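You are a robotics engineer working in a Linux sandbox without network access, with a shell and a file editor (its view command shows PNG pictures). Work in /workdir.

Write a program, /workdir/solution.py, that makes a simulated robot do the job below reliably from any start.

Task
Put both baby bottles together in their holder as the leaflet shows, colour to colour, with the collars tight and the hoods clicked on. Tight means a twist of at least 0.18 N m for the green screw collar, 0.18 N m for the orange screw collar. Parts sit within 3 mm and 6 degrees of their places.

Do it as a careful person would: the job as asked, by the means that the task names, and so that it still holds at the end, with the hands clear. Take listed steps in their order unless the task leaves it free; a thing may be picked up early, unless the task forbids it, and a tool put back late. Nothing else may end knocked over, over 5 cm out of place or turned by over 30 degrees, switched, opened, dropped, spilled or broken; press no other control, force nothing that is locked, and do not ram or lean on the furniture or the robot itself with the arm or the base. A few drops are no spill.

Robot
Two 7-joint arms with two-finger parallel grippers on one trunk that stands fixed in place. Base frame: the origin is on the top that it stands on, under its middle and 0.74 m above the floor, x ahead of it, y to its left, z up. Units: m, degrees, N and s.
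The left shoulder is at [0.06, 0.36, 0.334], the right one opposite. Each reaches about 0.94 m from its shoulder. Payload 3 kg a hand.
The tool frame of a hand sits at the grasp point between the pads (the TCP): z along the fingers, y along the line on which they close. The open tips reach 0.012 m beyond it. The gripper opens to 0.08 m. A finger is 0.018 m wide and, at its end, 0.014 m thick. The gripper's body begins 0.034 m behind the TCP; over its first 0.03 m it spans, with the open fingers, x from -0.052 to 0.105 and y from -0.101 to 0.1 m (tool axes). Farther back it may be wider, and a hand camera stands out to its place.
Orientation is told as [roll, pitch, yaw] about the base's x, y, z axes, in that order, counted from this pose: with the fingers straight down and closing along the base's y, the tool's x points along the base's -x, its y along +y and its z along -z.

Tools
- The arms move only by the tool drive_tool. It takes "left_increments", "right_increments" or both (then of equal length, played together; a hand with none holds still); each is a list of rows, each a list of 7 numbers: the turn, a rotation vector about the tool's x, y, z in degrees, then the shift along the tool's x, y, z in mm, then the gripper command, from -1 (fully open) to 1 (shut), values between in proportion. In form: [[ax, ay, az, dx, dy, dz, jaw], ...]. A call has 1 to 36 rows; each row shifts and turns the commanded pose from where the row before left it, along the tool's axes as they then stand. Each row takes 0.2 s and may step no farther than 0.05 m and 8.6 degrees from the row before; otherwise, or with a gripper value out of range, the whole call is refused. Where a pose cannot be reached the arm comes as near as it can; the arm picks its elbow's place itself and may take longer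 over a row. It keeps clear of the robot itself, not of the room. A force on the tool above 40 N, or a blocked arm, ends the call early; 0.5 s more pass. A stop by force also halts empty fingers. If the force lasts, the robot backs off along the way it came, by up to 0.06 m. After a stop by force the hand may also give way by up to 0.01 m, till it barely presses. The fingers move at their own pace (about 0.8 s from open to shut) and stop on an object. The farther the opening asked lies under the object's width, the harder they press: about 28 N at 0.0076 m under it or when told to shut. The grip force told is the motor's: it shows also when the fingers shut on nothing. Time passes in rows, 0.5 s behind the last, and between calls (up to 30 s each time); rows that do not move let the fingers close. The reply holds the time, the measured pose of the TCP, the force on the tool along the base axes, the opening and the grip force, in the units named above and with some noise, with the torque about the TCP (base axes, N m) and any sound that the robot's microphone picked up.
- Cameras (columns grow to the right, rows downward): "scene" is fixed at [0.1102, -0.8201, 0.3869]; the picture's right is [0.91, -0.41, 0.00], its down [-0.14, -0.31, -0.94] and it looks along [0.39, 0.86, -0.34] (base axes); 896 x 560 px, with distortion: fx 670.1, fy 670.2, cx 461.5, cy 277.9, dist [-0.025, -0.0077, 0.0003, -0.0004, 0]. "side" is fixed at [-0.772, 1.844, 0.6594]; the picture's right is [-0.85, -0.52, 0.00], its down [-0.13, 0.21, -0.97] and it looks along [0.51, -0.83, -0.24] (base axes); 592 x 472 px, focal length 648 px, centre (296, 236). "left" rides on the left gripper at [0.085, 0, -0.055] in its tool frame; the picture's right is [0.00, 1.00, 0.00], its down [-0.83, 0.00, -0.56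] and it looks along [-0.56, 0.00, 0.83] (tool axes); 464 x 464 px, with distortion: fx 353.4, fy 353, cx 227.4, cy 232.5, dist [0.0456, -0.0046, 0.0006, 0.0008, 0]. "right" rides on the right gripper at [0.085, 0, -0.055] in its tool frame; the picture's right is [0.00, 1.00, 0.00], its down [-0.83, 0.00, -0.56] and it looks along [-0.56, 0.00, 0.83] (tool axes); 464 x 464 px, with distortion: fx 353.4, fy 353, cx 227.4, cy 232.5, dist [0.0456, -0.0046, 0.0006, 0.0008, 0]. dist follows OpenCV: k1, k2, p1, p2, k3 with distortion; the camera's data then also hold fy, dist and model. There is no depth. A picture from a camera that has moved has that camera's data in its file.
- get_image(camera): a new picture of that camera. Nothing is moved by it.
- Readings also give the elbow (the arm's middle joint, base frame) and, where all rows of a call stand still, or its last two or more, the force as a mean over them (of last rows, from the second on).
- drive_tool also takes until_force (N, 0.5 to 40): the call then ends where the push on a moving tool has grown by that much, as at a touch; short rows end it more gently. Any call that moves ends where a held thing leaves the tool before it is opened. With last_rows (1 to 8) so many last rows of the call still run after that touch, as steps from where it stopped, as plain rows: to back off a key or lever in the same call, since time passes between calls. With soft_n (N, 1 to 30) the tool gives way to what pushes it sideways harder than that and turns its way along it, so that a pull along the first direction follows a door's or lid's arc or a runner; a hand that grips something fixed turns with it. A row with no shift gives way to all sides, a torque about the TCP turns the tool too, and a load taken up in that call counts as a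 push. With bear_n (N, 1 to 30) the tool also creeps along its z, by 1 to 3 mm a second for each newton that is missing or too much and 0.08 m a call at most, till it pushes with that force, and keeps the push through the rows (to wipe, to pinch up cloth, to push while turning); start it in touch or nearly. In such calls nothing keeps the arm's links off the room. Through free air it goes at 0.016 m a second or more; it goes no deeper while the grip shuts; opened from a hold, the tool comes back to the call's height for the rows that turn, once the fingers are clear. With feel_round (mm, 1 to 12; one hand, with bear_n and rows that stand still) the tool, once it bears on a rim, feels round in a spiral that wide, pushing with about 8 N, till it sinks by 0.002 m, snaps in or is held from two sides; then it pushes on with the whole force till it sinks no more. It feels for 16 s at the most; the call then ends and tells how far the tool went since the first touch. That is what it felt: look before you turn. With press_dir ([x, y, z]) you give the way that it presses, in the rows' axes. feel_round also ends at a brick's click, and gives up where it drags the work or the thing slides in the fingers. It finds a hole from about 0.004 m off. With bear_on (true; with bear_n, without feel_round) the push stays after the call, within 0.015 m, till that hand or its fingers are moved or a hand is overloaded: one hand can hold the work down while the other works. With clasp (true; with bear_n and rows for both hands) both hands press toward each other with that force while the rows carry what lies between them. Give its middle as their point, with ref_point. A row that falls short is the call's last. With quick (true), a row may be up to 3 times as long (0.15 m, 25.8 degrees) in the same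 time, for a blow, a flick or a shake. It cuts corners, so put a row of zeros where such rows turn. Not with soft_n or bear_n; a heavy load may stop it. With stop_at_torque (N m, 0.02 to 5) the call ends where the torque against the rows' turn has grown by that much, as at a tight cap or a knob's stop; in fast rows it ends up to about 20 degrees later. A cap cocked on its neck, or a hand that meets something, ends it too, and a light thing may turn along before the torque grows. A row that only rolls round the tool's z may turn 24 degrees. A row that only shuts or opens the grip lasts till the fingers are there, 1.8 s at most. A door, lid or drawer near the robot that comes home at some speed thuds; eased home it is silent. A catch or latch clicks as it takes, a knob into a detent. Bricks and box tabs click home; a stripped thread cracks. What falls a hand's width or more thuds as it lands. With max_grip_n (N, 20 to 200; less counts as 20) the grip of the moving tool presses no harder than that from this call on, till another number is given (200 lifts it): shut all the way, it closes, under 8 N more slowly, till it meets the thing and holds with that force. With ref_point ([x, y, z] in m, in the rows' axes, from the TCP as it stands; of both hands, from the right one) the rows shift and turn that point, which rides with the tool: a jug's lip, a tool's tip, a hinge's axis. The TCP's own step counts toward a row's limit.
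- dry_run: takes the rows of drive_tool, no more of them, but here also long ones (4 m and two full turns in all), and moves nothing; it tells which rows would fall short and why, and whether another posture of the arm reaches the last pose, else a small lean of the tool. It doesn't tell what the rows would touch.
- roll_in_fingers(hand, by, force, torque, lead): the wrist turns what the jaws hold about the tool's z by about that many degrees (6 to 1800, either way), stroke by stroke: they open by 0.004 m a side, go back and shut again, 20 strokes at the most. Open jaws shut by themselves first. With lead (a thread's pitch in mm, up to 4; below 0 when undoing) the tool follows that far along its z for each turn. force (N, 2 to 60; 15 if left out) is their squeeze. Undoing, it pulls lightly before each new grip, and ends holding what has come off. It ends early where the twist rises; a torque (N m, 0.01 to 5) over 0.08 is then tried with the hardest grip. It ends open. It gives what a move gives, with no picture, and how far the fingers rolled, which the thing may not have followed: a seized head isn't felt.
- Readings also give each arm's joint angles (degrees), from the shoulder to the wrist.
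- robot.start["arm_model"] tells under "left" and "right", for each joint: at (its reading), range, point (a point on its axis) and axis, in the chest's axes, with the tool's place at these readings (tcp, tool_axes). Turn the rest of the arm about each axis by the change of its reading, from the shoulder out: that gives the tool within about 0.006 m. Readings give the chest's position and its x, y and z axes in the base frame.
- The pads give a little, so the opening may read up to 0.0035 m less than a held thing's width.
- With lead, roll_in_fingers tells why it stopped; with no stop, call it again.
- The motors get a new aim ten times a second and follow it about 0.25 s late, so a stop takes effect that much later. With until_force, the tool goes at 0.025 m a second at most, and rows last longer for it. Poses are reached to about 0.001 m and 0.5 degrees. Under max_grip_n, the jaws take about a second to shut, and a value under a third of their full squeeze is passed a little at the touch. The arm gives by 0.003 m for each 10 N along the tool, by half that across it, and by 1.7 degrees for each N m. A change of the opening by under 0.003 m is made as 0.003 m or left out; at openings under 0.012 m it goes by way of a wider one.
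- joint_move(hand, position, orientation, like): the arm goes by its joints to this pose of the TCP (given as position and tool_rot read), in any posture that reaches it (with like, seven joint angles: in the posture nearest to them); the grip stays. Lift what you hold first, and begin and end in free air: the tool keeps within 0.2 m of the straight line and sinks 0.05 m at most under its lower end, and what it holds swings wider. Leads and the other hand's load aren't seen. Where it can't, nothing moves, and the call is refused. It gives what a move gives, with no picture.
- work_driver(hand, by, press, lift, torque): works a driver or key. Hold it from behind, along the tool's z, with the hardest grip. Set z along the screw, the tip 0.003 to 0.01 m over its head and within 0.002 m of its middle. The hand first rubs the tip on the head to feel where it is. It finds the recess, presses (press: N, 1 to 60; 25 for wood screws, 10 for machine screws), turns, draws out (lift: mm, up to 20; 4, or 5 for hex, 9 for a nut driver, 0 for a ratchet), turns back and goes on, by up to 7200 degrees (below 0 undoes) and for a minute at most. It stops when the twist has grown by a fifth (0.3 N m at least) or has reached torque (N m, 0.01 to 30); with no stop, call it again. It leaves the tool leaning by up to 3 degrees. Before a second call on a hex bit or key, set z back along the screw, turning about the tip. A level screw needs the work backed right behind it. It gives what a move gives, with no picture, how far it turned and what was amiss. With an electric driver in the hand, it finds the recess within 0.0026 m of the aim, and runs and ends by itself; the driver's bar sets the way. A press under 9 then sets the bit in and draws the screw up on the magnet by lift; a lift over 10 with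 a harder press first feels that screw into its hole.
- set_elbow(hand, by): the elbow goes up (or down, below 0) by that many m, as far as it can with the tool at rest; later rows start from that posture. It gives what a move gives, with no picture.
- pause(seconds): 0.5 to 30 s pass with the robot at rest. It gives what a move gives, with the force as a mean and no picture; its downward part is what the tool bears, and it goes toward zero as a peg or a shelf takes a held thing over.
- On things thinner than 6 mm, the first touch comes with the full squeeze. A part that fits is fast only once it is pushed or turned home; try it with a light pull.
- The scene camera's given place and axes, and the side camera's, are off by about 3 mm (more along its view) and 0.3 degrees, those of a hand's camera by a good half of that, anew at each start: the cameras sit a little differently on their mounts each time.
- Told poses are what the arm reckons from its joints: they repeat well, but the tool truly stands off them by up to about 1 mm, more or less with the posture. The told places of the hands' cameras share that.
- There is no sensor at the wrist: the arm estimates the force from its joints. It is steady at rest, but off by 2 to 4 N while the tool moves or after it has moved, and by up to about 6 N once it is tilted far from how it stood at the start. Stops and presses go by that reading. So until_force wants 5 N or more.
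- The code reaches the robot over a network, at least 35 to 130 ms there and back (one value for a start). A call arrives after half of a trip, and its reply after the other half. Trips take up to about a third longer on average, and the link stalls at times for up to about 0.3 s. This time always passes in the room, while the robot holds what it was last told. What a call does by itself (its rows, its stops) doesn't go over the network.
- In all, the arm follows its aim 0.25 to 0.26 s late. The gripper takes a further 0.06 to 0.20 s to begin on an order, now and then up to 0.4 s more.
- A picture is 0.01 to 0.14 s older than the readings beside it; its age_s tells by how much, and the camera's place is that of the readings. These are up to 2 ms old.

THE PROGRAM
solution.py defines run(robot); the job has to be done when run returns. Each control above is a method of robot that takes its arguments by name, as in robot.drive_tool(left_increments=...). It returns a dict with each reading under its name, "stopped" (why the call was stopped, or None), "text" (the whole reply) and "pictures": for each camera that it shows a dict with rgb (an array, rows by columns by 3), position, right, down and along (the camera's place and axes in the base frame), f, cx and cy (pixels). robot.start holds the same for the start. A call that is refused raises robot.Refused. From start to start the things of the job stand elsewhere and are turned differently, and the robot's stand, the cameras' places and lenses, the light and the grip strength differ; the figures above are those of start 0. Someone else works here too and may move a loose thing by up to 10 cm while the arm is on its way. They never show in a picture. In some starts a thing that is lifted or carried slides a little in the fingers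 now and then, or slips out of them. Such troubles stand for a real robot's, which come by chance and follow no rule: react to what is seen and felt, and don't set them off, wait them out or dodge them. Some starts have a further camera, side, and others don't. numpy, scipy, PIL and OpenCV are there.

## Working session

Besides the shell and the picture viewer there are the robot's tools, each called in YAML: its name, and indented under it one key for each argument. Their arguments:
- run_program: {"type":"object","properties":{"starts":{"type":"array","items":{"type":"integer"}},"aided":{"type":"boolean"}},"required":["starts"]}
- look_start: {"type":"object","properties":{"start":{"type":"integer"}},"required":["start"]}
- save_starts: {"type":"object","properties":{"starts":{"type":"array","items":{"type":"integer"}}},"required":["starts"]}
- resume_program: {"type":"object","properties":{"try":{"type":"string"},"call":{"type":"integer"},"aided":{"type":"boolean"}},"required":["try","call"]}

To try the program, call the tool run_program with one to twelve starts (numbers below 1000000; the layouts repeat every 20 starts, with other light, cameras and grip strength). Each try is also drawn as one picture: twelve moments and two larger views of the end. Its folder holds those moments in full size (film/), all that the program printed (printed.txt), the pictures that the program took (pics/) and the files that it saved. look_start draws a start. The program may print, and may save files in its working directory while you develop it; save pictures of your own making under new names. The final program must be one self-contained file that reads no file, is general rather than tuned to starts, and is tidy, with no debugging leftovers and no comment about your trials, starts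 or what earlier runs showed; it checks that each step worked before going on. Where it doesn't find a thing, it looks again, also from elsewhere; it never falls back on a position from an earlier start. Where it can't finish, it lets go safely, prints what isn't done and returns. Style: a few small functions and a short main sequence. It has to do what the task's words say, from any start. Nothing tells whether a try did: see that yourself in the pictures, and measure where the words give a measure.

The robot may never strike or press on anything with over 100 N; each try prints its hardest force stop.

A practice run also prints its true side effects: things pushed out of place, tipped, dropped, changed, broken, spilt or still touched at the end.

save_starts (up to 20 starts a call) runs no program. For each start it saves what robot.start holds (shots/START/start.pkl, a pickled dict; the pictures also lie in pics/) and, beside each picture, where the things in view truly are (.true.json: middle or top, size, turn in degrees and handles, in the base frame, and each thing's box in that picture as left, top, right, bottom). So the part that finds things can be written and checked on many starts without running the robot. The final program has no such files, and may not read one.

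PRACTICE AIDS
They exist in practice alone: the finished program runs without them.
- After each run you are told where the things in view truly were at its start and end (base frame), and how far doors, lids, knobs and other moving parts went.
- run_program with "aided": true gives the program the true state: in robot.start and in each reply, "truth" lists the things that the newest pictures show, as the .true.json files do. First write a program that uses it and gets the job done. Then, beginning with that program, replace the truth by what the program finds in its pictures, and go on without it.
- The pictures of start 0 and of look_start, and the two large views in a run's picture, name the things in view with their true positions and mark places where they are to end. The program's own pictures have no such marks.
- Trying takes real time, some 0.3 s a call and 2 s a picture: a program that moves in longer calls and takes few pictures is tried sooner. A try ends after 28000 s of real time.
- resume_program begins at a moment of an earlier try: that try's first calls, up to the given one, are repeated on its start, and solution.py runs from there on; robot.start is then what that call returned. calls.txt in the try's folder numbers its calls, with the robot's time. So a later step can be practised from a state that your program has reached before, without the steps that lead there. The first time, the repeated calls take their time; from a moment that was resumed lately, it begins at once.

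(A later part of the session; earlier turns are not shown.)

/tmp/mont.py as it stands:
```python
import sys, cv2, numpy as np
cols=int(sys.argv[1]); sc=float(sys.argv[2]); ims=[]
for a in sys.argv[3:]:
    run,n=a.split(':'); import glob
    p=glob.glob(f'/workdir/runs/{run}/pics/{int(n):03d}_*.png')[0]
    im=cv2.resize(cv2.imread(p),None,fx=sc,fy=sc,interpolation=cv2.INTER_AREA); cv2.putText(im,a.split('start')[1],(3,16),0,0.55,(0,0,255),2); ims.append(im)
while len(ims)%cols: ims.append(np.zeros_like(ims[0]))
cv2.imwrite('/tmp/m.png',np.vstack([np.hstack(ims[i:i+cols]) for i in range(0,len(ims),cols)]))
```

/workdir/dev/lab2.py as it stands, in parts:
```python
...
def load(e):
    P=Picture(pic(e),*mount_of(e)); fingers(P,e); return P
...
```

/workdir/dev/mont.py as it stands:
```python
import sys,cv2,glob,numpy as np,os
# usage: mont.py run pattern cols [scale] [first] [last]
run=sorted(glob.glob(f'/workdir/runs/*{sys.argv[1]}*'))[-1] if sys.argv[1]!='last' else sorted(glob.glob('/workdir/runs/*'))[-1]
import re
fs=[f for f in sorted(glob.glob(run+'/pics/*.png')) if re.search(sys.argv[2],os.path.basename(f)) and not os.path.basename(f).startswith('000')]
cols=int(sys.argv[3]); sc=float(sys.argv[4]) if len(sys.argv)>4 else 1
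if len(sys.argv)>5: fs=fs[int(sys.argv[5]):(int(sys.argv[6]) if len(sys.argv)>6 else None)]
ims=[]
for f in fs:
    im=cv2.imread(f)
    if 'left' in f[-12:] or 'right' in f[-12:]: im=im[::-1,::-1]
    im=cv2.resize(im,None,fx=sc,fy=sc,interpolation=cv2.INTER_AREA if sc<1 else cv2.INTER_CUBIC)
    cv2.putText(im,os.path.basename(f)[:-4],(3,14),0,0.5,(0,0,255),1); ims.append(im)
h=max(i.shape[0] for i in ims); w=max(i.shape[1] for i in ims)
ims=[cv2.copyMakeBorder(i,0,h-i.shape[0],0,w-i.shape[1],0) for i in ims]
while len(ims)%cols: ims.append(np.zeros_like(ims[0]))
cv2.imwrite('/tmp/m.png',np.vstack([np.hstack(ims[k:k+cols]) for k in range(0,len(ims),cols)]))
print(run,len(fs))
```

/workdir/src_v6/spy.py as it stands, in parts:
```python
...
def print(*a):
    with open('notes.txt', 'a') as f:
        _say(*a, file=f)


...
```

View /tmp/m.png

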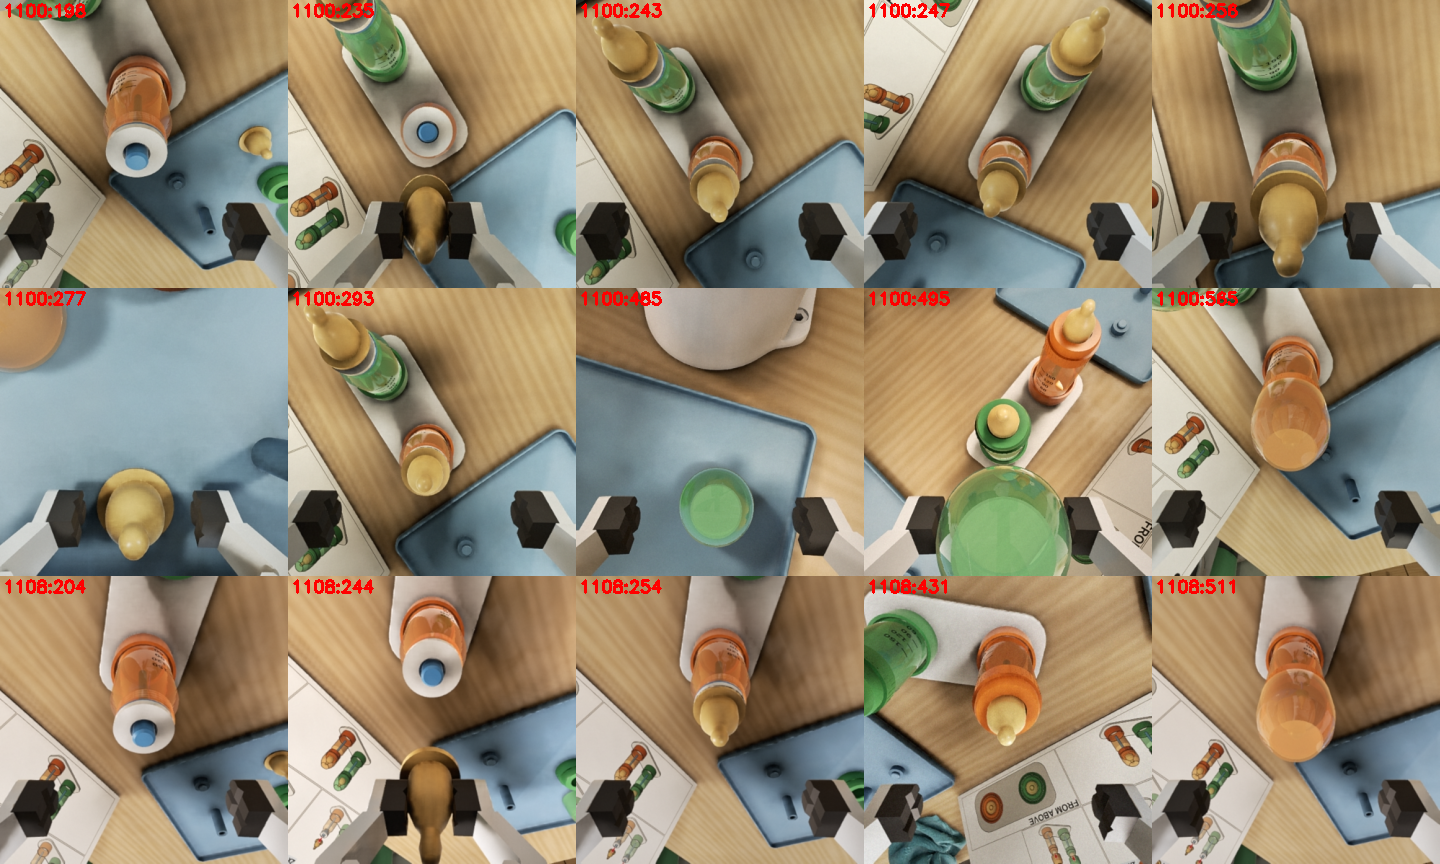

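run_program:
  starts: [2110,2111,2112,2113,2114,2115,2116,2117,2118,2119]

```text
start 2110: the program ran to its end; ended at 714 s after 473 calls; force stops 0; side effects: none; picture: runs/039_start2110/film.png
truly, at the start (base frame, m): twin bottle holder middle [0.301, 0.069, 0.019], turned 177.0 degrees; green baby bottle middle [0.417, 0.484, 0.062], turned -95.0 degrees; blue vent tube middle [0.41, 0.399, 0.056], turned -95.0 degrees; white vent ring middle [0.403, 0.314, 0.015], turned -95.0 degrees; baby bottle teat middle [0.289, 0.324, 0.023], turned -95.0 degrees; orange baby bottle middle [0.408, -0.345, 0.062], turned -92.0 degrees; blue vent tube middle [0.411, -0.26, 0.056], turned -92.0 degrees; white vent ring middle [0.414, -0.176, 0.015], turned -92.0 degrees; baby bottle teat middle [0.299, -0.172, 0.023], turned -92.0 degrees; green screw collar middle [0.296, 0.408, 0.017], turned -95.0 degrees; green teat hood middle [0.302, 0.493, 0.029], turned -95.0 degrees; orange screw collar middle [0.296, -0.257, 0.017], turned -92.0 degrees; orange teat hood middle [0.293, -0.342, 0.029], turned -92.0 degrees; baby bottle leaflet middle [0.62, 0.084, 0.133], turned -88.0 degrees; teal t-shirt middle [0.613, -0.361, 0.032], its own corners (two of the hem, then the upper outer ends) [[0.534, -0.365, 0.001], [0.606, -0.357, 0.001], [0.662, -0.459, 0.001], [0.558, -0.284, 0.001]], the middle of its top edge [0.697, -0.383, 0.005], 21% lying open; first bottle tray middle [0.35, 0.404, 0.022], turned -95.0 degrees
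truly, at the end (base frame, m): twin bottle holder middle [0.298, 0.07, 0.019], turned 177.0 degrees; green baby bottle middle [0.355, 0.067, 0.067], turned -165.0 degrees; blue vent tube middle [0.356, 0.068, 0.089], turned -131.0 degrees; white vent ring middle [0.355, 0.067, 0.13], turned -92.0 degrees; baby bottle teat middle [0.355, 0.068, 0.151], turned -99.0 degrees; orange baby bottle middle [0.243, 0.073, 0.067], turned -78.0 degrees; blue vent tube middle [0.242, 0.073, 0.089], turned -39.0 degrees; white vent ring middle [0.242, 0.074, 0.13], turned -64.0 degrees; baby bottle teat middle [0.242, 0.074, 0.151], turned -72.0 degrees; green screw collar middle [0.355, 0.067, 0.125], turned 68.0 degrees; green teat hood middle [0.355, 0.067, 0.152], turned 160.0 degrees; orange screw collar middle [0.243, 0.073, 0.125], turned 64.0 degrees; orange teat hood middle [0.243, 0.073, 0.152], turned -49.0 degrees; first bottle tray middle [0.35, 0.404, 0.022], turned -95.0 degrees; second bottle tray middle [0.351, -0.258, 0.022], turned -92.0 degrees; teal t-shirt middle [0.613, -0.361, 0.032], its own corners (two of the hem, then the upper outer ends) [[0.534, -0.365, 0.001], [0.606, -0.357, 0.001], [0.662, -0.459, 0.001], [0.558, -0.284, 0.001]], the middle of its top edge [0.697, -0.383, 0.005], 21% lying open

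start 2111: the program ran to its end; ended at 739 s after 479 calls; force stops 0; side effects: none; picture: runs/039_start2111/film.png
truly, at the start (base frame, m): twin bottle holder middle [0.359, -0.004, 0.019], turned 52.0 degrees; green baby bottle middle [0.419, 0.41, 0.062], turned -95.0 degrees; blue vent tube middle [0.413, 0.325, 0.056], turned -95.0 degrees; white vent ring middle [0.406, 0.24, 0.015], turned -95.0 degrees; baby bottle teat middle [0.292, 0.249, 0.023], turned -95.0 degrees; orange baby bottle middle [0.423, -0.403, 0.062], turned -90.0 degrees; blue vent tube middle [0.423, -0.318, 0.056], turned -90.0 degrees; white vent ring middle [0.423, -0.233, 0.015], turned -90.0 degrees; baby bottle teat middle [0.308, -0.232, 0.023], turned -90.0 degrees; green screw collar middle [0.298, 0.334, 0.017], turned -95.0 degrees; green teat hood middle [0.305, 0.419, 0.029], turned -95.0 degrees; orange screw collar middle [0.308, -0.317, 0.017], turned -90.0 degrees; orange teat hood middle [0.308, -0.402, 0.029], turned -90.0 degrees; baby bottle leaflet middle [0.625, -0.006, 0.133], turned -92.0 degrees; teal t-shirt middle [0.613, -0.411, 0.032], its own corners (two of the hem, then the upper outer ends) [[0.534, -0.415, 0.001], [0.606, -0.407, 0.001], [0.662, -0.509, 0.001], [0.558, -0.334, 0.001]], the middle of its top edge [0.697, -0.433, 0.005], 21% lying open; second bottle tray middle [0.363, -0.318, 0.022], turned -90.0 degrees
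truly, at the end (base frame, m): twin bottle holder middle [0.358, -0.004, 0.019], turned 51.0 degrees; green baby bottle middle [0.322, -0.048, 0.067], turned 176.0 degrees; blue vent tube middle [0.323, -0.048, 0.089], turned -148.0 degrees; white vent ring middle [0.322, -0.048, 0.13], turned -106.0 degrees; baby bottle teat middle [0.323, -0.048, 0.151], turned -98.0 degrees; orange baby bottle middle [0.394, 0.038, 0.067], turned -4.0 degrees; blue vent tube middle [0.395, 0.038, 0.089], turned -48.0 degrees; white vent ring middle [0.395, 0.038, 0.13], turned -85.0 degrees; baby bottle teat middle [0.394, 0.039, 0.151], turned -86.0 degrees; green screw collar middle [0.322, -0.048, 0.125], turned 48.0 degrees; green teat hood middle [0.322, -0.048, 0.152], turned 155.0 degrees; orange screw collar middle [0.394, 0.038, 0.125], turned 71.0 degrees; orange teat hood middle [0.394, 0.038, 0.152], turned 20.0 degrees; first bottle tray middle [0.353, 0.33, 0.022], turned -94.0 degrees; second bottle tray middle [0.363, -0.318, 0.022], turned -90.0 degrees; teal t-shirt middle [0.613, -0.411, 0.032], its own corners (two of the hem, then the upper outer ends) [[0.534, -0.415, 0.001], [0.606, -0.407, 0.001], [0.662, -0.509, 0.001], [0.558, -0.334, 0.001]], the middle of its top edge [0.697, -0.433, 0.005], 21% lying open

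start 2112: the program ran to its end; ended at 913 s after 202 calls; force stops 0; side effects: none; picture: runs/039_start2112/film.png
truly, at the start (base frame, m): twin bottle holder middle [0.329, 0.037, 0.019], turned 103.0 degrees; green baby bottle middle [0.421, 0.426, 0.062], turned -92.0 degrees; blue vent tube middle [0.417, 0.342, 0.056], turned -92.0 degrees; white vent ring middle [0.414, 0.257, 0.015], turned -92.0 degrees; baby bottle teat middle [0.299, 0.261, 0.023], turned -92.0 degrees; orange baby bottle middle [0.401, -0.423, 0.062], turned -94.0 degrees; blue vent tube middle [0.407, -0.338, 0.056], turned -94.0 degrees; white vent ring middle [0.413, -0.253, 0.015], turned -94.0 degrees; baby bottle teat middle [0.298, -0.245, 0.023], turned -94.0 degrees; green screw collar middle [0.302, 0.346, 0.017], turned -92.0 degrees; green teat hood middle [0.306, 0.431, 0.029], turned -92.0 degrees; orange screw collar middle [0.292, -0.33, 0.017], turned -94.0 degrees; orange teat hood middle [0.286, -0.415, 0.029], turned -94.0 degrees; teal t-shirt middle [0.613, -0.411, 0.032], its own corners (two of the hem, then the upper outer ends) [[0.534, -0.415, 0.001], [0.606, -0.407, 0.001], [0.662, -0.509, 0.001], [0.558, -0.334, 0.001]], the middle of its top edge [0.697, -0.433, 0.005], 21% lying open; baby bottle leaflet middle [0.619, -0.029, 0.133], turned -90.0 degrees; second bottle tray middle [0.347, -0.334, 0.022], turned -94.0 degrees
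truly, at the end (base frame, m): twin bottle holder middle [0.33, 0.037, 0.019], turned 103.0 degrees; green baby bottle middle [0.342, -0.016, 0.067], turned -176.0 degrees; blue vent tube middle [0.417, 0.342, 0.056], turned -92.0 degrees; white vent ring middle [0.414, 0.257, 0.015], turned -92.0 degrees; baby bottle teat middle [0.299, 0.261, 0.023], turned -92.0 degrees; orange baby bottle middle [0.022, 0.096, 0.026], turned 31.0 degrees; blue vent tube middle [0.407, -0.338, 0.056], turned -94.0 degrees; white vent ring middle [0.413, -0.253, 0.015], turned -94.0 degrees; baby bottle teat middle [0.298, -0.245, 0.023], turned -94.0 degrees; green screw collar middle [0.302, 0.346, 0.017], turned -92.0 degrees; green teat hood middle [0.306, 0.431, 0.029], turned -92.0 degrees; orange screw collar middle [0.292, -0.33, 0.017], turned -94.0 degrees; orange teat hood middle [0.286, -0.415, 0.029], turned -94.0 degrees; first bottle tray middle [0.357, 0.344, 0.022], turned -92.0 degrees; second bottle tray middle [0.347, -0.334, 0.022], turned -94.0 degrees; teal t-shirt middle [0.613, -0.411, 0.032], its own corners (two of the hem, then the upper outer ends) [[0.534, -0.415, 0.001], [0.606, -0.407, 0.001], [0.662, -0.509, 0.001], [0.558, -0.334, 0.001]], the middle of its top edge [0.697, -0.433, 0.005], 21% lying open
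Stopped: no clear way for the hand. Not done: put on the orange bottle; put on the green tube; put on the orange tube; put on the green ring; put on the orange ring; put on the green teat; put on the orange teat; put on the green collar; put on the orange collar; tighten the green collar; tighten the orange collar; put on the green hood; put on the orange hood; click the green hood; click the orange hood.

start 2113: the program ran to its end; ended at 670 s after 446 calls; force stops 0; side effects: none; picture: runs/039_start2113/film.png
truly, at the start (base frame, m): twin bottle holder middle [0.34, -0.023, 0.019], turned -28.0 degrees; green baby bottle middle [0.426, 0.345, 0.062], turned -95.0 degrees; blue vent tube middle [0.418, 0.26, 0.056], turned -95.0 degrees; white vent ring middle [0.411, 0.176, 0.015], turned -95.0 degrees; baby bottle teat middle [0.296, 0.186, 0.023], turned -95.0 degrees; orange baby bottle middle [0.418, -0.445, 0.062], turned -88.0 degrees; blue vent tube middle [0.416, -0.36, 0.056], turned -88.0 degrees; white vent ring middle [0.413, -0.275, 0.015], turned -88.0 degrees; baby bottle teat middle [0.298, -0.279, 0.023], turned -88.0 degrees; green screw collar middle [0.304, 0.27, 0.017], turned -95.0 degrees; green teat hood middle [0.311, 0.355, 0.029], turned -95.0 degrees; orange screw collar middle [0.301, -0.364, 0.017], turned -88.0 degrees; orange teat hood middle [0.303, -0.449, 0.029], turned -88.0 degrees; baby bottle leaflet middle [0.629, -0.042, 0.133], turned -91.0 degrees; second bottle tray middle [0.356, -0.362, 0.022], turned -88.0 degrees; teal t-shirt middle [0.613, -0.46, 0.032], its own corners (two of the hem, then the upper outer ends) [[0.534, -0.465, 0.001], [0.606, -0.457, 0.001], [0.662, -0.559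, 0.001], [0.558, -0.384, 0.001]], the middle of its top edge [0.697, -0.483, 0.005], 21% lying open
truly, at the end (base frame, m): twin bottle holder middle [0.338, -0.024, 0.019], turned -28.0 degrees; green baby bottle middle [0.289, 0.004, 0.067], turned 174.0 degrees; blue vent tube middle [0.288, 0.004, 0.089], turned -142.0 degrees; white vent ring middle [0.288, 0.004, 0.13], turned -113.0 degrees; baby bottle teat middle [0.288, 0.004, 0.151], turned -105.0 degrees; orange baby bottle middle [0.386, -0.051, 0.067], turned -34.0 degrees; blue vent tube middle [0.386, -0.051, 0.089], turned -44.0 degrees; white vent ring middle [0.386, -0.051, 0.13], turned -90.0 degrees; baby bottle teat middle [0.386, -0.051, 0.151], turned -102.0 degrees; green screw collar middle [0.289, 0.004, 0.125], turned 38.0 degrees; green teat hood middle [0.289, 0.004, 0.152], turned 158.0 degrees; orange screw collar middle [0.386, -0.051, 0.125], turned 87.0 degrees; orange teat hood middle [0.386, -0.051, 0.152], turned 15.0 degrees; second bottle tray middle [0.356, -0.362, 0.022], turned -88.0 degrees; teal t-shirt middle [0.613, -0.46, 0.032], its own corners (two of the hem, then the upper outer ends) [[0.534, -0.465, 0.001], [0.606, -0.457, 0.001], [0.662, -0.559, 0.001], [0.558, -0.384, 0.001]], the middle of its top edge [0.697, -0.483, 0.005], 21% lying open; first bottle tray middle [0.358, 0.266, 0.022], turned -95.0 degrees

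start 2114: the program ran to its end; ended at 702 s after 451 calls; force stops 0; side effects: none; picture: runs/039_start2114/film.png
truly, at the start (base frame, m): twin bottle holder middle [0.372, 0.017, 0.019], turned -83.0 degrees; green baby bottle middle [0.357, 0.472, 0.062], turned -87.0 degrees; blue vent tube middle [0.362, 0.387, 0.056], turned -87.0 degrees; white vent ring middle [0.367, 0.302, 0.015], turned -87.0 degrees; baby bottle teat middle [0.252, 0.296, 0.023], turned -87.0 degrees; orange baby bottle middle [0.367, -0.367, 0.062], turned -89.0 degrees; blue vent tube middle [0.365, -0.282, 0.056], turned -89.0 degrees; white vent ring middle [0.363, -0.197, 0.015], turned -89.0 degrees; baby bottle teat middle [0.248, -0.2, 0.023], turned -89.0 degrees; green screw collar middle [0.247, 0.381, 0.017], turned -87.0 degrees; green teat hood middle [0.243, 0.466, 0.029], turned -87.0 degrees; orange screw collar middle [0.25, -0.285, 0.017], turned -89.0 degrees; orange teat hood middle [0.252, -0.37, 0.029], turned -89.0 degrees; baby bottle leaflet middle [0.577, 0.006, 0.133], turned -89.0 degrees; teal t-shirt middle [0.563, -0.361, 0.032], its own corners (two of the hem, then the upper outer ends) [[0.484, -0.365, 0.001], [0.556, -0.357, 0.001], [0.612, -0.459, 0.001], [0.508, -0.284, 0.001]], the middle of its top edge [0.647, -0.383, 0.005], 21% lying open; second bottle tray middle [0.305, -0.284, 0.022], turned -89.0 degrees
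truly, at the end (base frame, m): twin bottle holder middle [0.369, 0.018, 0.019], turned -84.0 degrees; green baby bottle middle [0.363, 0.074, 0.067], turned -172.0 degrees; blue vent tube middle [0.362, 0.074, 0.089], turned -136.0 degrees; white vent ring middle [0.362, 0.074, 0.13], turned -91.0 degrees; baby bottle teat middle [0.362, 0.074, 0.151], turned -80.0 degrees; orange baby bottle middle [0.376, -0.037, 0.067], turned -16.0 degrees; blue vent tube middle [0.376, -0.037, 0.089], turned -62.0 degrees; white vent ring middle [0.375, -0.037, 0.13], turned -95.0 degrees; baby bottle teat middle [0.375, -0.037, 0.151], turned -96.0 degrees; green screw collar middle [0.363, 0.074, 0.125], turned 133.0 degrees; green teat hood middle [0.363, 0.074, 0.152], turned 170.0 degrees; orange screw collar middle [0.376, -0.037, 0.125], turned 12.0 degrees; orange teat hood middle [0.376, -0.037, 0.152], turned -150.0 degrees; first bottle tray middle [0.302, 0.384, 0.022], turned -87.0 degrees; teal t-shirt middle [0.563, -0.361, 0.032], its own corners (two of the hem, then the upper outer ends) [[0.484, -0.365, 0.001], [0.556, -0.357, 0.001], [0.612, -0.459, 0.001], [0.508, -0.284, 0.001]], the middle of its top edge [0.647, -0.383, 0.005], 21% lying open; second bottle tray middle [0.305, -0.284, 0.022], turned -89.0 degrees

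start 2115: the program ran to its end; ended at 769 s after 489 calls; force stops 0; side effects: none; picture: runs/039_start2115/film.png
truly, at the start (base frame, m): twin bottle holder middle [0.391, 0.038, 0.019], turned 71.0 degrees; green baby bottle middle [0.475, 0.466, 0.062], turned -89.0 degrees; blue vent tube middle [0.476, 0.381, 0.056], turned -89.0 degrees; white vent ring middle [0.477, 0.296, 0.015], turned -89.0 degrees; baby bottle teat middle [0.362, 0.294, 0.023], turned -89.0 degrees; orange baby bottle middle [0.404, -0.411, 0.062], turned -93.0 degrees; blue vent tube middle [0.408, -0.326, 0.056], turned -93.0 degrees; white vent ring middle [0.413, -0.241, 0.015], turned -93.0 degrees; baby bottle teat middle [0.298, -0.235, 0.023], turned -93.0 degrees; green screw collar middle [0.361, 0.379, 0.017], turned -89.0 degrees; green teat hood middle [0.36, 0.464, 0.029], turned -89.0 degrees; orange screw collar middle [0.294, -0.32, 0.017], turned -93.0 degrees; orange teat hood middle [0.289, -0.405, 0.029], turned -93.0 degrees; baby bottle leaflet middle [0.61, -0.002, 0.133], turned -90.0 degrees; teal t-shirt middle [0.613, -0.411, 0.032], its own corners (two of the hem, then the upper outer ends) [[0.534, -0.415, 0.001], [0.606, -0.407, 0.001], [0.662, -0.509, 0.001], [0.558, -0.334, 0.001]], the middle of its top edge [0.697, -0.433, 0.005], 21% lying open; first bottle tray middle [0.416, 0.38, 0.022], turned -89.0 degrees
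truly, at the end (base frame, m): twin bottle holder middle [0.391, 0.036, 0.019], turned 70.0 degrees; green baby bottle middle [0.373, -0.018, 0.067], turned -177.0 degrees; blue vent tube middle [0.373, -0.018, 0.089], turned -150.0 degrees; white vent ring middle [0.374, -0.017, 0.13], turned -99.0 degrees; baby bottle teat middle [0.373, -0.018, 0.151], turned -92.0 degrees; orange baby bottle middle [0.41, 0.087, 0.067], turned -4.0 degrees; blue vent tube middle [0.411, 0.087, 0.089], turned -49.0 degrees; white vent ring middle [0.411, 0.087, 0.13], turned -86.0 degrees; baby bottle teat middle [0.411, 0.087, 0.151], turned -95.0 degrees; green screw collar middle [0.373, -0.018, 0.125], turned 42.0 degrees; green teat hood middle [0.373, -0.018, 0.152], turned 162.0 degrees; orange screw collar middle [0.41, 0.087, 0.125], turned 49.0 degrees; orange teat hood middle [0.41, 0.087, 0.152], turned 20.0 degrees; first bottle tray middle [0.416, 0.38, 0.022], turned -89.0 degrees; second bottle tray middle [0.349, -0.323, 0.022], turned -93.0 degrees; teal t-shirt middle [0.613, -0.411, 0.032], its own corners (two of the hem, then the upper outer ends) [[0.534, -0.415, 0.001], [0.606, -0.407, 0.001], [0.662, -0.509, 0.001], [0.558, -0.334, 0.001]], the middle of its top edge [0.697, -0.433, 0.005], 21% lying open

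start 2116: the program ran to its end; ended at 683 s after 463 calls; force stops 0; side effects: none; picture: runs/039_start2116/film.png
truly, at the start (base frame, m): twin bottle holder middle [0.304, 0.007, 0.019], turned -35.0 degrees; green baby bottle middle [0.408, 0.401, 0.062], turned -85.0 degrees; blue vent tube middle [0.415, 0.317, 0.056], turned -85.0 degrees; white vent ring middle [0.422, 0.232, 0.015], turned -85.0 degrees; baby bottle teat middle [0.307, 0.223, 0.023], turned -85.0 degrees; orange baby bottle middle [0.425, -0.396, 0.062], turned -91.0 degrees; blue vent tube middle [0.425, -0.311, 0.056], turned -91.0 degrees; white vent ring middle [0.426, -0.226, 0.015], turned -91.0 degrees; baby bottle teat middle [0.311, -0.225, 0.023], turned -91.0 degrees; green screw collar middle [0.301, 0.307, 0.017], turned -85.0 degrees; green teat hood middle [0.294, 0.392, 0.029], turned -85.0 degrees; orange screw collar middle [0.31, -0.31, 0.017], turned -91.0 degrees; orange teat hood middle [0.31, -0.395, 0.029], turned -91.0 degrees; baby bottle leaflet middle [0.633, 0.027, 0.133], turned -90.0 degrees; second bottle tray middle [0.365, -0.31, 0.022], turned -91.0 degrees; teal t-shirt middle [0.613, -0.411, 0.032], its own corners (two of the hem, then the upper outer ends) [[0.534, -0.415, 0.001], [0.606, -0.407, 0.001], [0.662, -0.509, 0.001], [0.558, -0.334, 0.001]], the middle of its top edge [0.697, -0.433, 0.005], 21% lying open
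truly, at the end (base frame, m): twin bottle holder middle [0.303, 0.007, 0.019], turned -35.0 degrees; green baby bottle middle [0.257, 0.039, 0.067], turned 179.0 degrees; blue vent tube middle [0.257, 0.04, 0.089], turned -137.0 degrees; white vent ring middle [0.257, 0.039, 0.13], turned -103.0 degrees; baby bottle teat middle [0.258, 0.04, 0.151], turned -101.0 degrees; orange baby bottle middle [0.349, -0.026, 0.067], turned -37.0 degrees; blue vent tube middle [0.35, -0.026, 0.089], turned -49.0 degrees; white vent ring middle [0.35, -0.026, 0.13], turned -81.0 degrees; baby bottle teat middle [0.349, -0.025, 0.151], turned -87.0 degrees; green screw collar middle [0.257, 0.039, 0.125], turned 19.0 degrees; green teat hood middle [0.257, 0.039, 0.152], turned -102.0 degrees; orange screw collar middle [0.349, -0.026, 0.125], turned 52.0 degrees; orange teat hood middle [0.349, -0.026, 0.152], turned 6.0 degrees; first bottle tray middle [0.355, 0.312, 0.022], turned -85.0 degrees; second bottle tray middle [0.365, -0.31, 0.022], turned -91.0 degrees; teal t-shirt middle [0.613, -0.411, 0.032], its own corners (two of the hem, then the upper outer ends) [[0.534, -0.415, 0.001], [0.606, -0.407, 0.001], [0.662, -0.509, 0.001], [0.558, -0.334, 0.001]], the middle of its top edge [0.697, -0.433, 0.005], 21% lying open

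start 2117: the program ran to its end; ended at 735 s after 462 calls; force stops 0; side effects: none; picture: runs/039_start2117/film.png
truly, at the start (base frame, m): twin bottle holder middle [0.367, 0.018, 0.019], turned 136.0 degrees; green baby bottle middle [0.413, 0.416, 0.062], turned -89.0 degrees; blue vent tube middle [0.415, 0.331, 0.056], turned -89.0 degrees; white vent ring middle [0.417, 0.246, 0.015], turned -89.0 degrees; baby bottle teat middle [0.302, 0.243, 0.023], turned -89.0 degrees; orange baby bottle middle [0.426, -0.428, 0.062], turned -88.0 degrees; blue vent tube middle [0.423, -0.343, 0.056], turned -88.0 degrees; white vent ring middle [0.42, -0.258, 0.015], turned -88.0 degrees; baby bottle teat middle [0.305, -0.262, 0.023], turned -88.0 degrees; green screw collar middle [0.3, 0.328, 0.017], turned -89.0 degrees; green teat hood middle [0.298, 0.413, 0.029], turned -89.0 degrees; orange screw collar middle [0.308, -0.347, 0.017], turned -88.0 degrees; orange teat hood middle [0.311, -0.432, 0.029], turned -88.0 degrees; teal t-shirt middle [0.613, -0.41, 0.032], its own corners (two of the hem, then the upper outer ends) [[0.534, -0.415, 0.001], [0.606, -0.407, 0.001], [0.662, -0.509, 0.001], [0.558, -0.334, 0.001]], the middle of its top edge [0.697, -0.433, 0.005], 21% lying open; baby bottle leaflet middle [0.625, 0.0, 0.133], turned -90.0 degrees; second bottle tray middle [0.363, -0.345, 0.022], turned -88.0 degrees
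truly, at the end (base frame, m): twin bottle holder middle [0.366, 0.018, 0.019], turned 137.0 degrees; green baby bottle middle [0.407, -0.02, 0.067], turned -179.0 degrees; blue vent tube middle [0.407, -0.019, 0.089], turned -135.0 degrees; white vent ring middle [0.408, -0.019, 0.13], turned -106.0 degrees; baby bottle teat middle [0.407, -0.02, 0.151], turned -99.0 degrees; orange baby bottle middle [0.325, 0.055, 0.067], turned 20.0 degrees; blue vent tube middle [0.325, 0.056, 0.089], turned -34.0 degrees; white vent ring middle [0.324, 0.056, 0.13], turned -77.0 degrees; baby bottle teat middle [0.325, 0.056, 0.151], turned -85.0 degrees; green screw collar middle [0.407, -0.02, 0.125], turned 34.0 degrees; green teat hood middle [0.407, -0.02, 0.152], turned 161.0 degrees; orange screw collar middle [0.325, 0.055, 0.125], turned 103.0 degrees; orange teat hood middle [0.325, 0.055, 0.152], turned 67.0 degrees; second bottle tray middle [0.363, -0.345, 0.022], turned -88.0 degrees; first bottle tray middle [0.355, 0.33, 0.022], turned -89.0 degrees; teal t-shirt middle [0.613, -0.41, 0.032], its own corners (two of the hem, then the upper outer ends) [[0.534, -0.415, 0.001], [0.606, -0.407, 0.001], [0.662, -0.509, 0.001], [0.558, -0.334, 0.001]], the middle of its top edge [0.697, -0.433, 0.005], 21% lying open

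start 2118: the program ran to its end; ended at 756 s after 480 calls; force stops 0; side effects: none; picture: runs/039_start2118/film.png
truly, at the start (base frame, m): twin bottle holder middle [0.322, 0.077, 0.019], turned 22.0 degrees; green baby bottle middle [0.361, 0.475, 0.062], turned -87.0 degrees; blue vent tube middle [0.366, 0.39, 0.056], turned -87.0 degrees; white vent ring middle [0.371, 0.305, 0.015], turned -87.0 degrees; baby bottle teat middle [0.256, 0.298, 0.023], turned -87.0 degrees; orange baby bottle middle [0.355, -0.342, 0.062], turned -91.0 degrees; blue vent tube middle [0.357, -0.257, 0.056], turned -91.0 degrees; white vent ring middle [0.359, -0.172, 0.015], turned -91.0 degrees; baby bottle teat middle [0.244, -0.17, 0.023], turned -91.0 degrees; green screw collar middle [0.251, 0.383, 0.017], turned -87.0 degrees; green teat hood middle [0.246, 0.468, 0.029], turned -87.0 degrees; orange screw collar middle [0.242, -0.255, 0.017], turned -91.0 degrees; orange teat hood middle [0.24, -0.34, 0.029], turned -91.0 degrees; baby bottle leaflet middle [0.585, 0.037, 0.133], turned -90.0 degrees; teal t-shirt middle [0.563, -0.361, 0.032], its own corners (two of the hem, then the upper outer ends) [[0.484, -0.365, 0.001], [0.556, -0.357, 0.001], [0.612, -0.459, 0.001], [0.508, -0.284, 0.001]], the middle of its top edge [0.647, -0.383, 0.005], 21% lying open; first bottle tray middle [0.306, 0.386, 0.022], turned -87.0 degrees
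truly, at the end (base frame, m): twin bottle holder middle [0.321, 0.077, 0.019], turned 22.0 degrees; green baby bottle middle [0.269, 0.056, 0.067], turned 178.0 degrees; blue vent tube middle [0.269, 0.056, 0.089], turned -147.0 degrees; white vent ring middle [0.269, 0.056, 0.13], turned -101.0 degrees; orange baby bottle middle [0.373, 0.098, 0.067], turned -4.0 degrees; blue vent tube middle [0.372, 0.098, 0.089], turned -150.0 degrees; white vent ring middle [0.372, 0.098, 0.13], turned -80.0 degrees; baby bottle teat middle [0.372, 0.098, 0.151], turned -97.0 degrees; green screw collar middle [0.269, 0.056, 0.125], turned 15.0 degrees; green teat hood middle [0.269, 0.056, 0.152], turned 138.0 degrees; orange screw collar middle [0.373, 0.098, 0.125], turned 63.0 degrees; orange teat hood middle [0.373, 0.098, 0.152], turned -91.0 degrees; first bottle tray middle [0.306, 0.386, 0.022], turned -87.0 degrees; teal t-shirt middle [0.563, -0.361, 0.032], its own corners (two of the hem, then the upper outer ends) [[0.484, -0.365, 0.001], [0.556, -0.357, 0.001], [0.612, -0.459, 0.001], [0.508, -0.284, 0.001]], the middle of its top edge [0.647, -0.383, 0.005], 21% lying open; second bottle tray middle [0.297, -0.256, 0.022], turned -91.0 degrees

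start 2119: the program ran to its end; ended at 752 s after 510 calls; force stops 0; side effects: none; picture: runs/039_start2119/film.png
truly, at the start (base frame, m): twin bottle holder middle [0.378, 0.052, 0.019], turned 74.0 degrees; green baby bottle middle [0.418, 0.458, 0.062], turned -92.0 degrees; blue vent tube middle [0.416, 0.373, 0.056], turned -92.0 degrees; white vent ring middle [0.413, 0.288, 0.015], turned -92.0 degrees; baby bottle teat middle [0.298, 0.292, 0.023], turned -92.0 degrees; orange baby bottle middle [0.415, -0.347, 0.062], turned -90.0 degrees; blue vent tube middle [0.415, -0.262, 0.056], turned -90.0 degrees; white vent ring middle [0.415, -0.177, 0.015], turned -90.0 degrees; baby bottle teat middle [0.3, -0.177, 0.023], turned -90.0 degrees; green screw collar middle [0.301, 0.376, 0.017], turned -92.0 degrees; green teat hood middle [0.303, 0.461, 0.029], turned -92.0 degrees; orange screw collar middle [0.3, -0.262, 0.017], turned -90.0 degrees; orange teat hood middle [0.3, -0.347, 0.029], turned -90.0 degrees; baby bottle leaflet middle [0.623, 0.008, 0.133], turned -92.0 degrees; first bottle tray middle [0.356, 0.375, 0.022], turned -92.0 degrees; teal t-shirt middle [0.613, -0.361, 0.032], its own corners (two of the hem, then the upper outer ends) [[0.534, -0.365, 0.001], [0.606, -0.357, 0.001], [0.662, -0.459, 0.001], [0.558, -0.284, 0.001]], the middle of its top edge [0.697, -0.383, 0.005], 21% lying open
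truly, at the end (base frame, m): twin bottle holder middle [0.38, 0.054, 0.019], turned 73.0 degrees; green baby bottle middle [0.364, 0.0, 0.067], turned -178.0 degrees; blue vent tube middle [0.365, -0.001, 0.089], turned -149.0 degrees; white vent ring middle [0.364, -0.001, 0.13], turned -100.0 degrees; baby bottle teat middle [0.364, -0.001, 0.151], turned -88.0 degrees; orange baby bottle middle [0.397, 0.109, 0.067], turned -70.0 degrees; blue vent tube middle [0.396, 0.108, 0.089], turned -51.0 degrees; white vent ring middle [0.396, 0.109, 0.13], turned -74.0 degrees; baby bottle teat middle [0.397, 0.109, 0.151], turned -89.0 degrees; green screw collar middle [0.364, 0.0, 0.125], turned 72.0 degrees; green teat hood middle [0.364, 0.0, 0.152], turned -177.0 degrees; orange screw collar middle [0.397, 0.109, 0.125], turned 58.0 degrees; orange teat hood middle [0.397, 0.109, 0.152], turned -128.0 degrees; first bottle tray middle [0.355, 0.375, 0.022], turned -92.0 degrees; second bottle tray middle [0.355, -0.262, 0.022], turned -90.0 degrees; teal t-shirt middle [0.613, -0.361, 0.032], its own corners (two of the hem, then the upper outer ends) [[0.534, -0.365, 0.001], [0.606, -0.357, 0.001], [0.662, -0.459, 0.001], [0.558, -0.284, 0.001]], the middle of its top edge [0.697, -0.383, 0.005], 21% lying open
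```

```bash
cd /workdir && for s in 2112 2118 2119; do echo $s; ls runs/039_start$s/pics | grep png | sed 's/_left.png/L/;s/_right.png/R/' | tr '\n' ' '; echo; done; sed -n 64,110p runs/039_start2112/calls.txt | tr '\n' ';'
```

```text
2112
000L 000R 000_scene.png 000_side.png 006L 010L 014L 017L 021L 026R 030R 034R 037R 042R 047L 049L 052L 059L 067L 072R 075R 077R 088R 091R 092R 095R 101R 108R 112R 118R 124R 131R 137R 143R 149R 156R 163R 170R 176R 182R 188R 194R 200R 206R 212R 219R 225R 231R 236R 
2118
000L 000R 000_scene.png 000_side.png 006L 010L 014L 017L 021L 026R 030R 034R 037R 043R 048L 050L 053L 060L 071L 076R 078R 080R 088R 096R 101L 103L 105L 113L 128L 132R 134R 137R 146R 148R 149R 153R 159R 162R 164R 169R 183R 187L 189L 191L 197L 207L 211R 213R 215R 221R 231R 235L 237L 239L 245L 252L 256R 258R 261R 267R 277R 281L 283L 285L 292L 301L 305R 308R 310R 316R 328R 332R 339L 390R 394L 401R 452L 457L 459L 461L 467L 476L 481R 483R 485R 491R 502R 506L 516L 520R 529R 
2119
000L 000R 000_scene.png 000_side.png 006L 010L 014L 017L 021L 026R 030R 034R 037R 043R 048L 050L 053L 060L 069L 074R 076R 079R 086R 097R 102L 104L 106L 113L 124L 129R 131R 133R 140R 152R 157L 159L 161L 168L 175L 180R 182R 184R 190R 198R 203L 205L 207L 214L 222L 227R 229R 231R 237R 247R 251L 254L 256L 262L 275L 279R 282R 284R 290R 303R 307R 314L 361R 366L 372R 428L 433L 438L 443L 445L 447L 452L 454L 456L 461L 463L 465L 471L 473L 475L 480L 482L 484L 490L 502L 506R 508R 510R 521R 535R 539L 548L 552R 560R 
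64 102.6 s drive_tool;65 104.2 s drive_tool;66 104.3 s dry_run;67 108.9 s drive_tool;68 110.7 s drive_tool;69 111.9 s drive_tool;70 112.9 s drive_tool;71 114.4 s drive_tool;72 114.5 s get_image;73 117.5 s drive_tool;74 117.5 s get_image;75 117.8 s get_image;76 120.0 s dry_run;77 122.0 s drive_tool;78 122.1 s get_image;79 152.9 s drive_tool;80 153.8 s drive_tool;81 156.7 s dry_run;82 160.6 s drive_tool;83 160.7 s get_image;84 172.4 s dry_run;85 172.4 s dry_run;86 172.5 s dry_run;87 172.6 s dry_run;88 176.8 s drive_tool;89 176.9 s get_image;90 203.7 s dry_run;91 206.5 s drive_tool;92 206.6 s get_image;93 236.7 s dry_run;94 236.8 s dry_run;95 236.8 s dry_run;96 239.4 s drive_tool;97 239.5 s get_image;98 267.8 s dry_run;99 267.9 s dry_run;100 268.0 s dry_run;101 270.1 s drive_tool;102 270.2 s get_image;103 294.5 s dry_run;104 294.6 s dry_run;105 294.7 s dry_run;106 294.8 s dry_run;107 297.1 s drive_tool;108 297.2 s get_image;109 328.1 s drive_tool;110 329.1 s drive_tool;
```

View /workdir/runs/039_start2112/film.png

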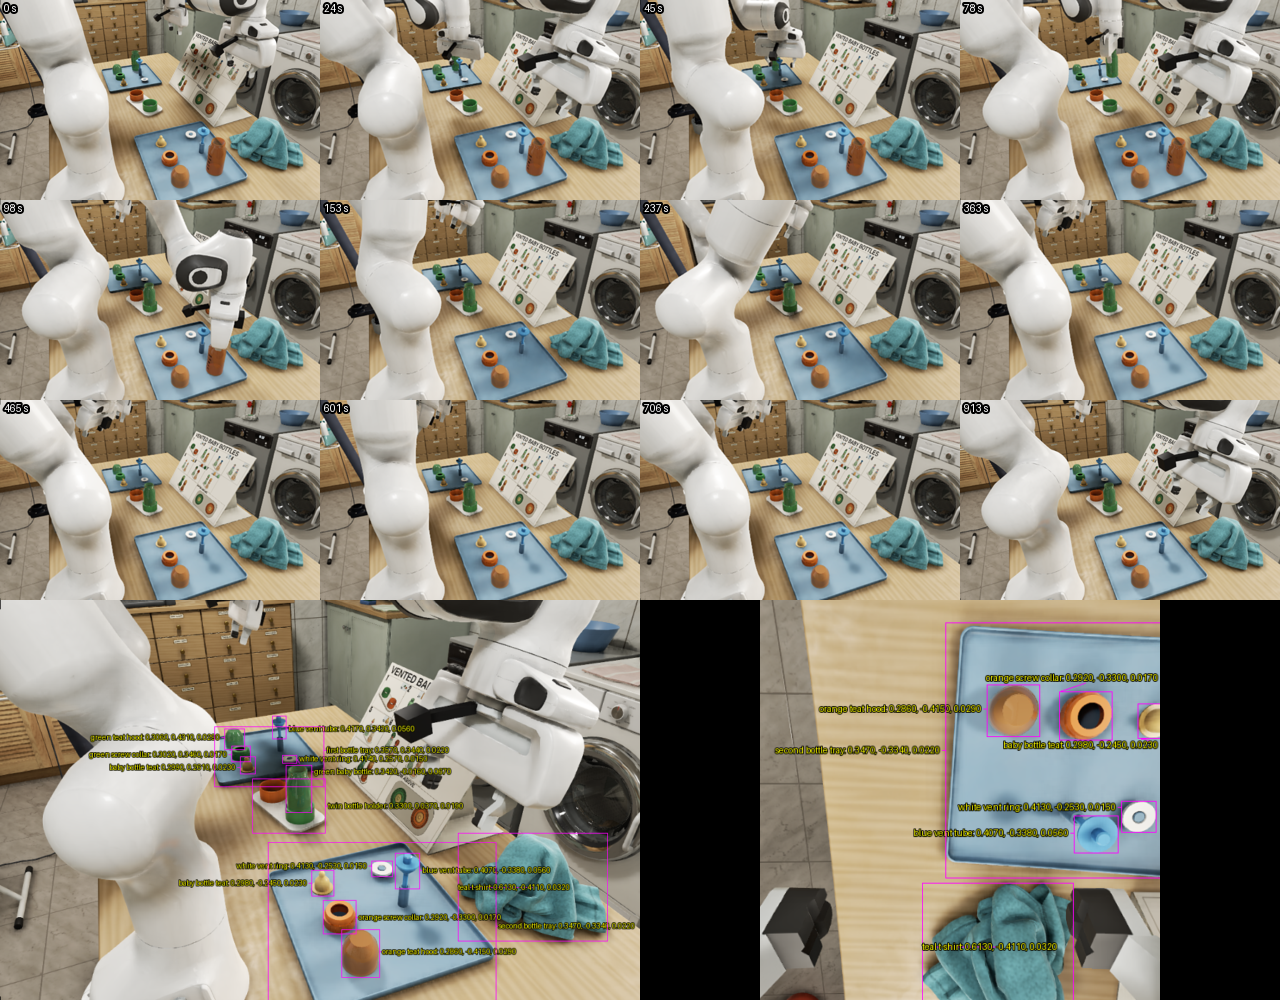

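```bash
cd /workdir && A=039_start2112; B=039_start2118; python3 /tmp/mont.py 5 0.62 $A:88 $A:95 $A:101 $A:108 $A:112 $A:118 $A:124 $A:131 $A:137 $A:236 $B:146 $B:153 $B:183 $B:252 $B:394; python3 - <<'E'
import json
for n in (95,101,108,112,118,124,131):
    d=json.load(open(f'/workdir/runs/039_start2112/pics/{n:03d}_right.json')); print(n,[round(x,3) for x in d['position']],[round(x,2) for x in d['along']])
E
```

```text
95 [0.294, 0.105, 0.42] [0.07, -0.0, -1.0]
101 [0.143, 0.288, 0.241] [0.37, 0.17, -0.91]
108 [0.32, -0.335, 0.416] [0.07, 0.01, -1.0]
112 [0.298, 0.038, 0.419] [0.08, 0.0, -1.0]
118 [0.336, 0.365, 0.419] [0.05, -0.05, -1.0]
124 [0.141, 0.331, 0.42] [0.05, -0.05, -1.0]
131 [0.16, 0.161, 0.419] [0.08, -0.0, -1.0]
```

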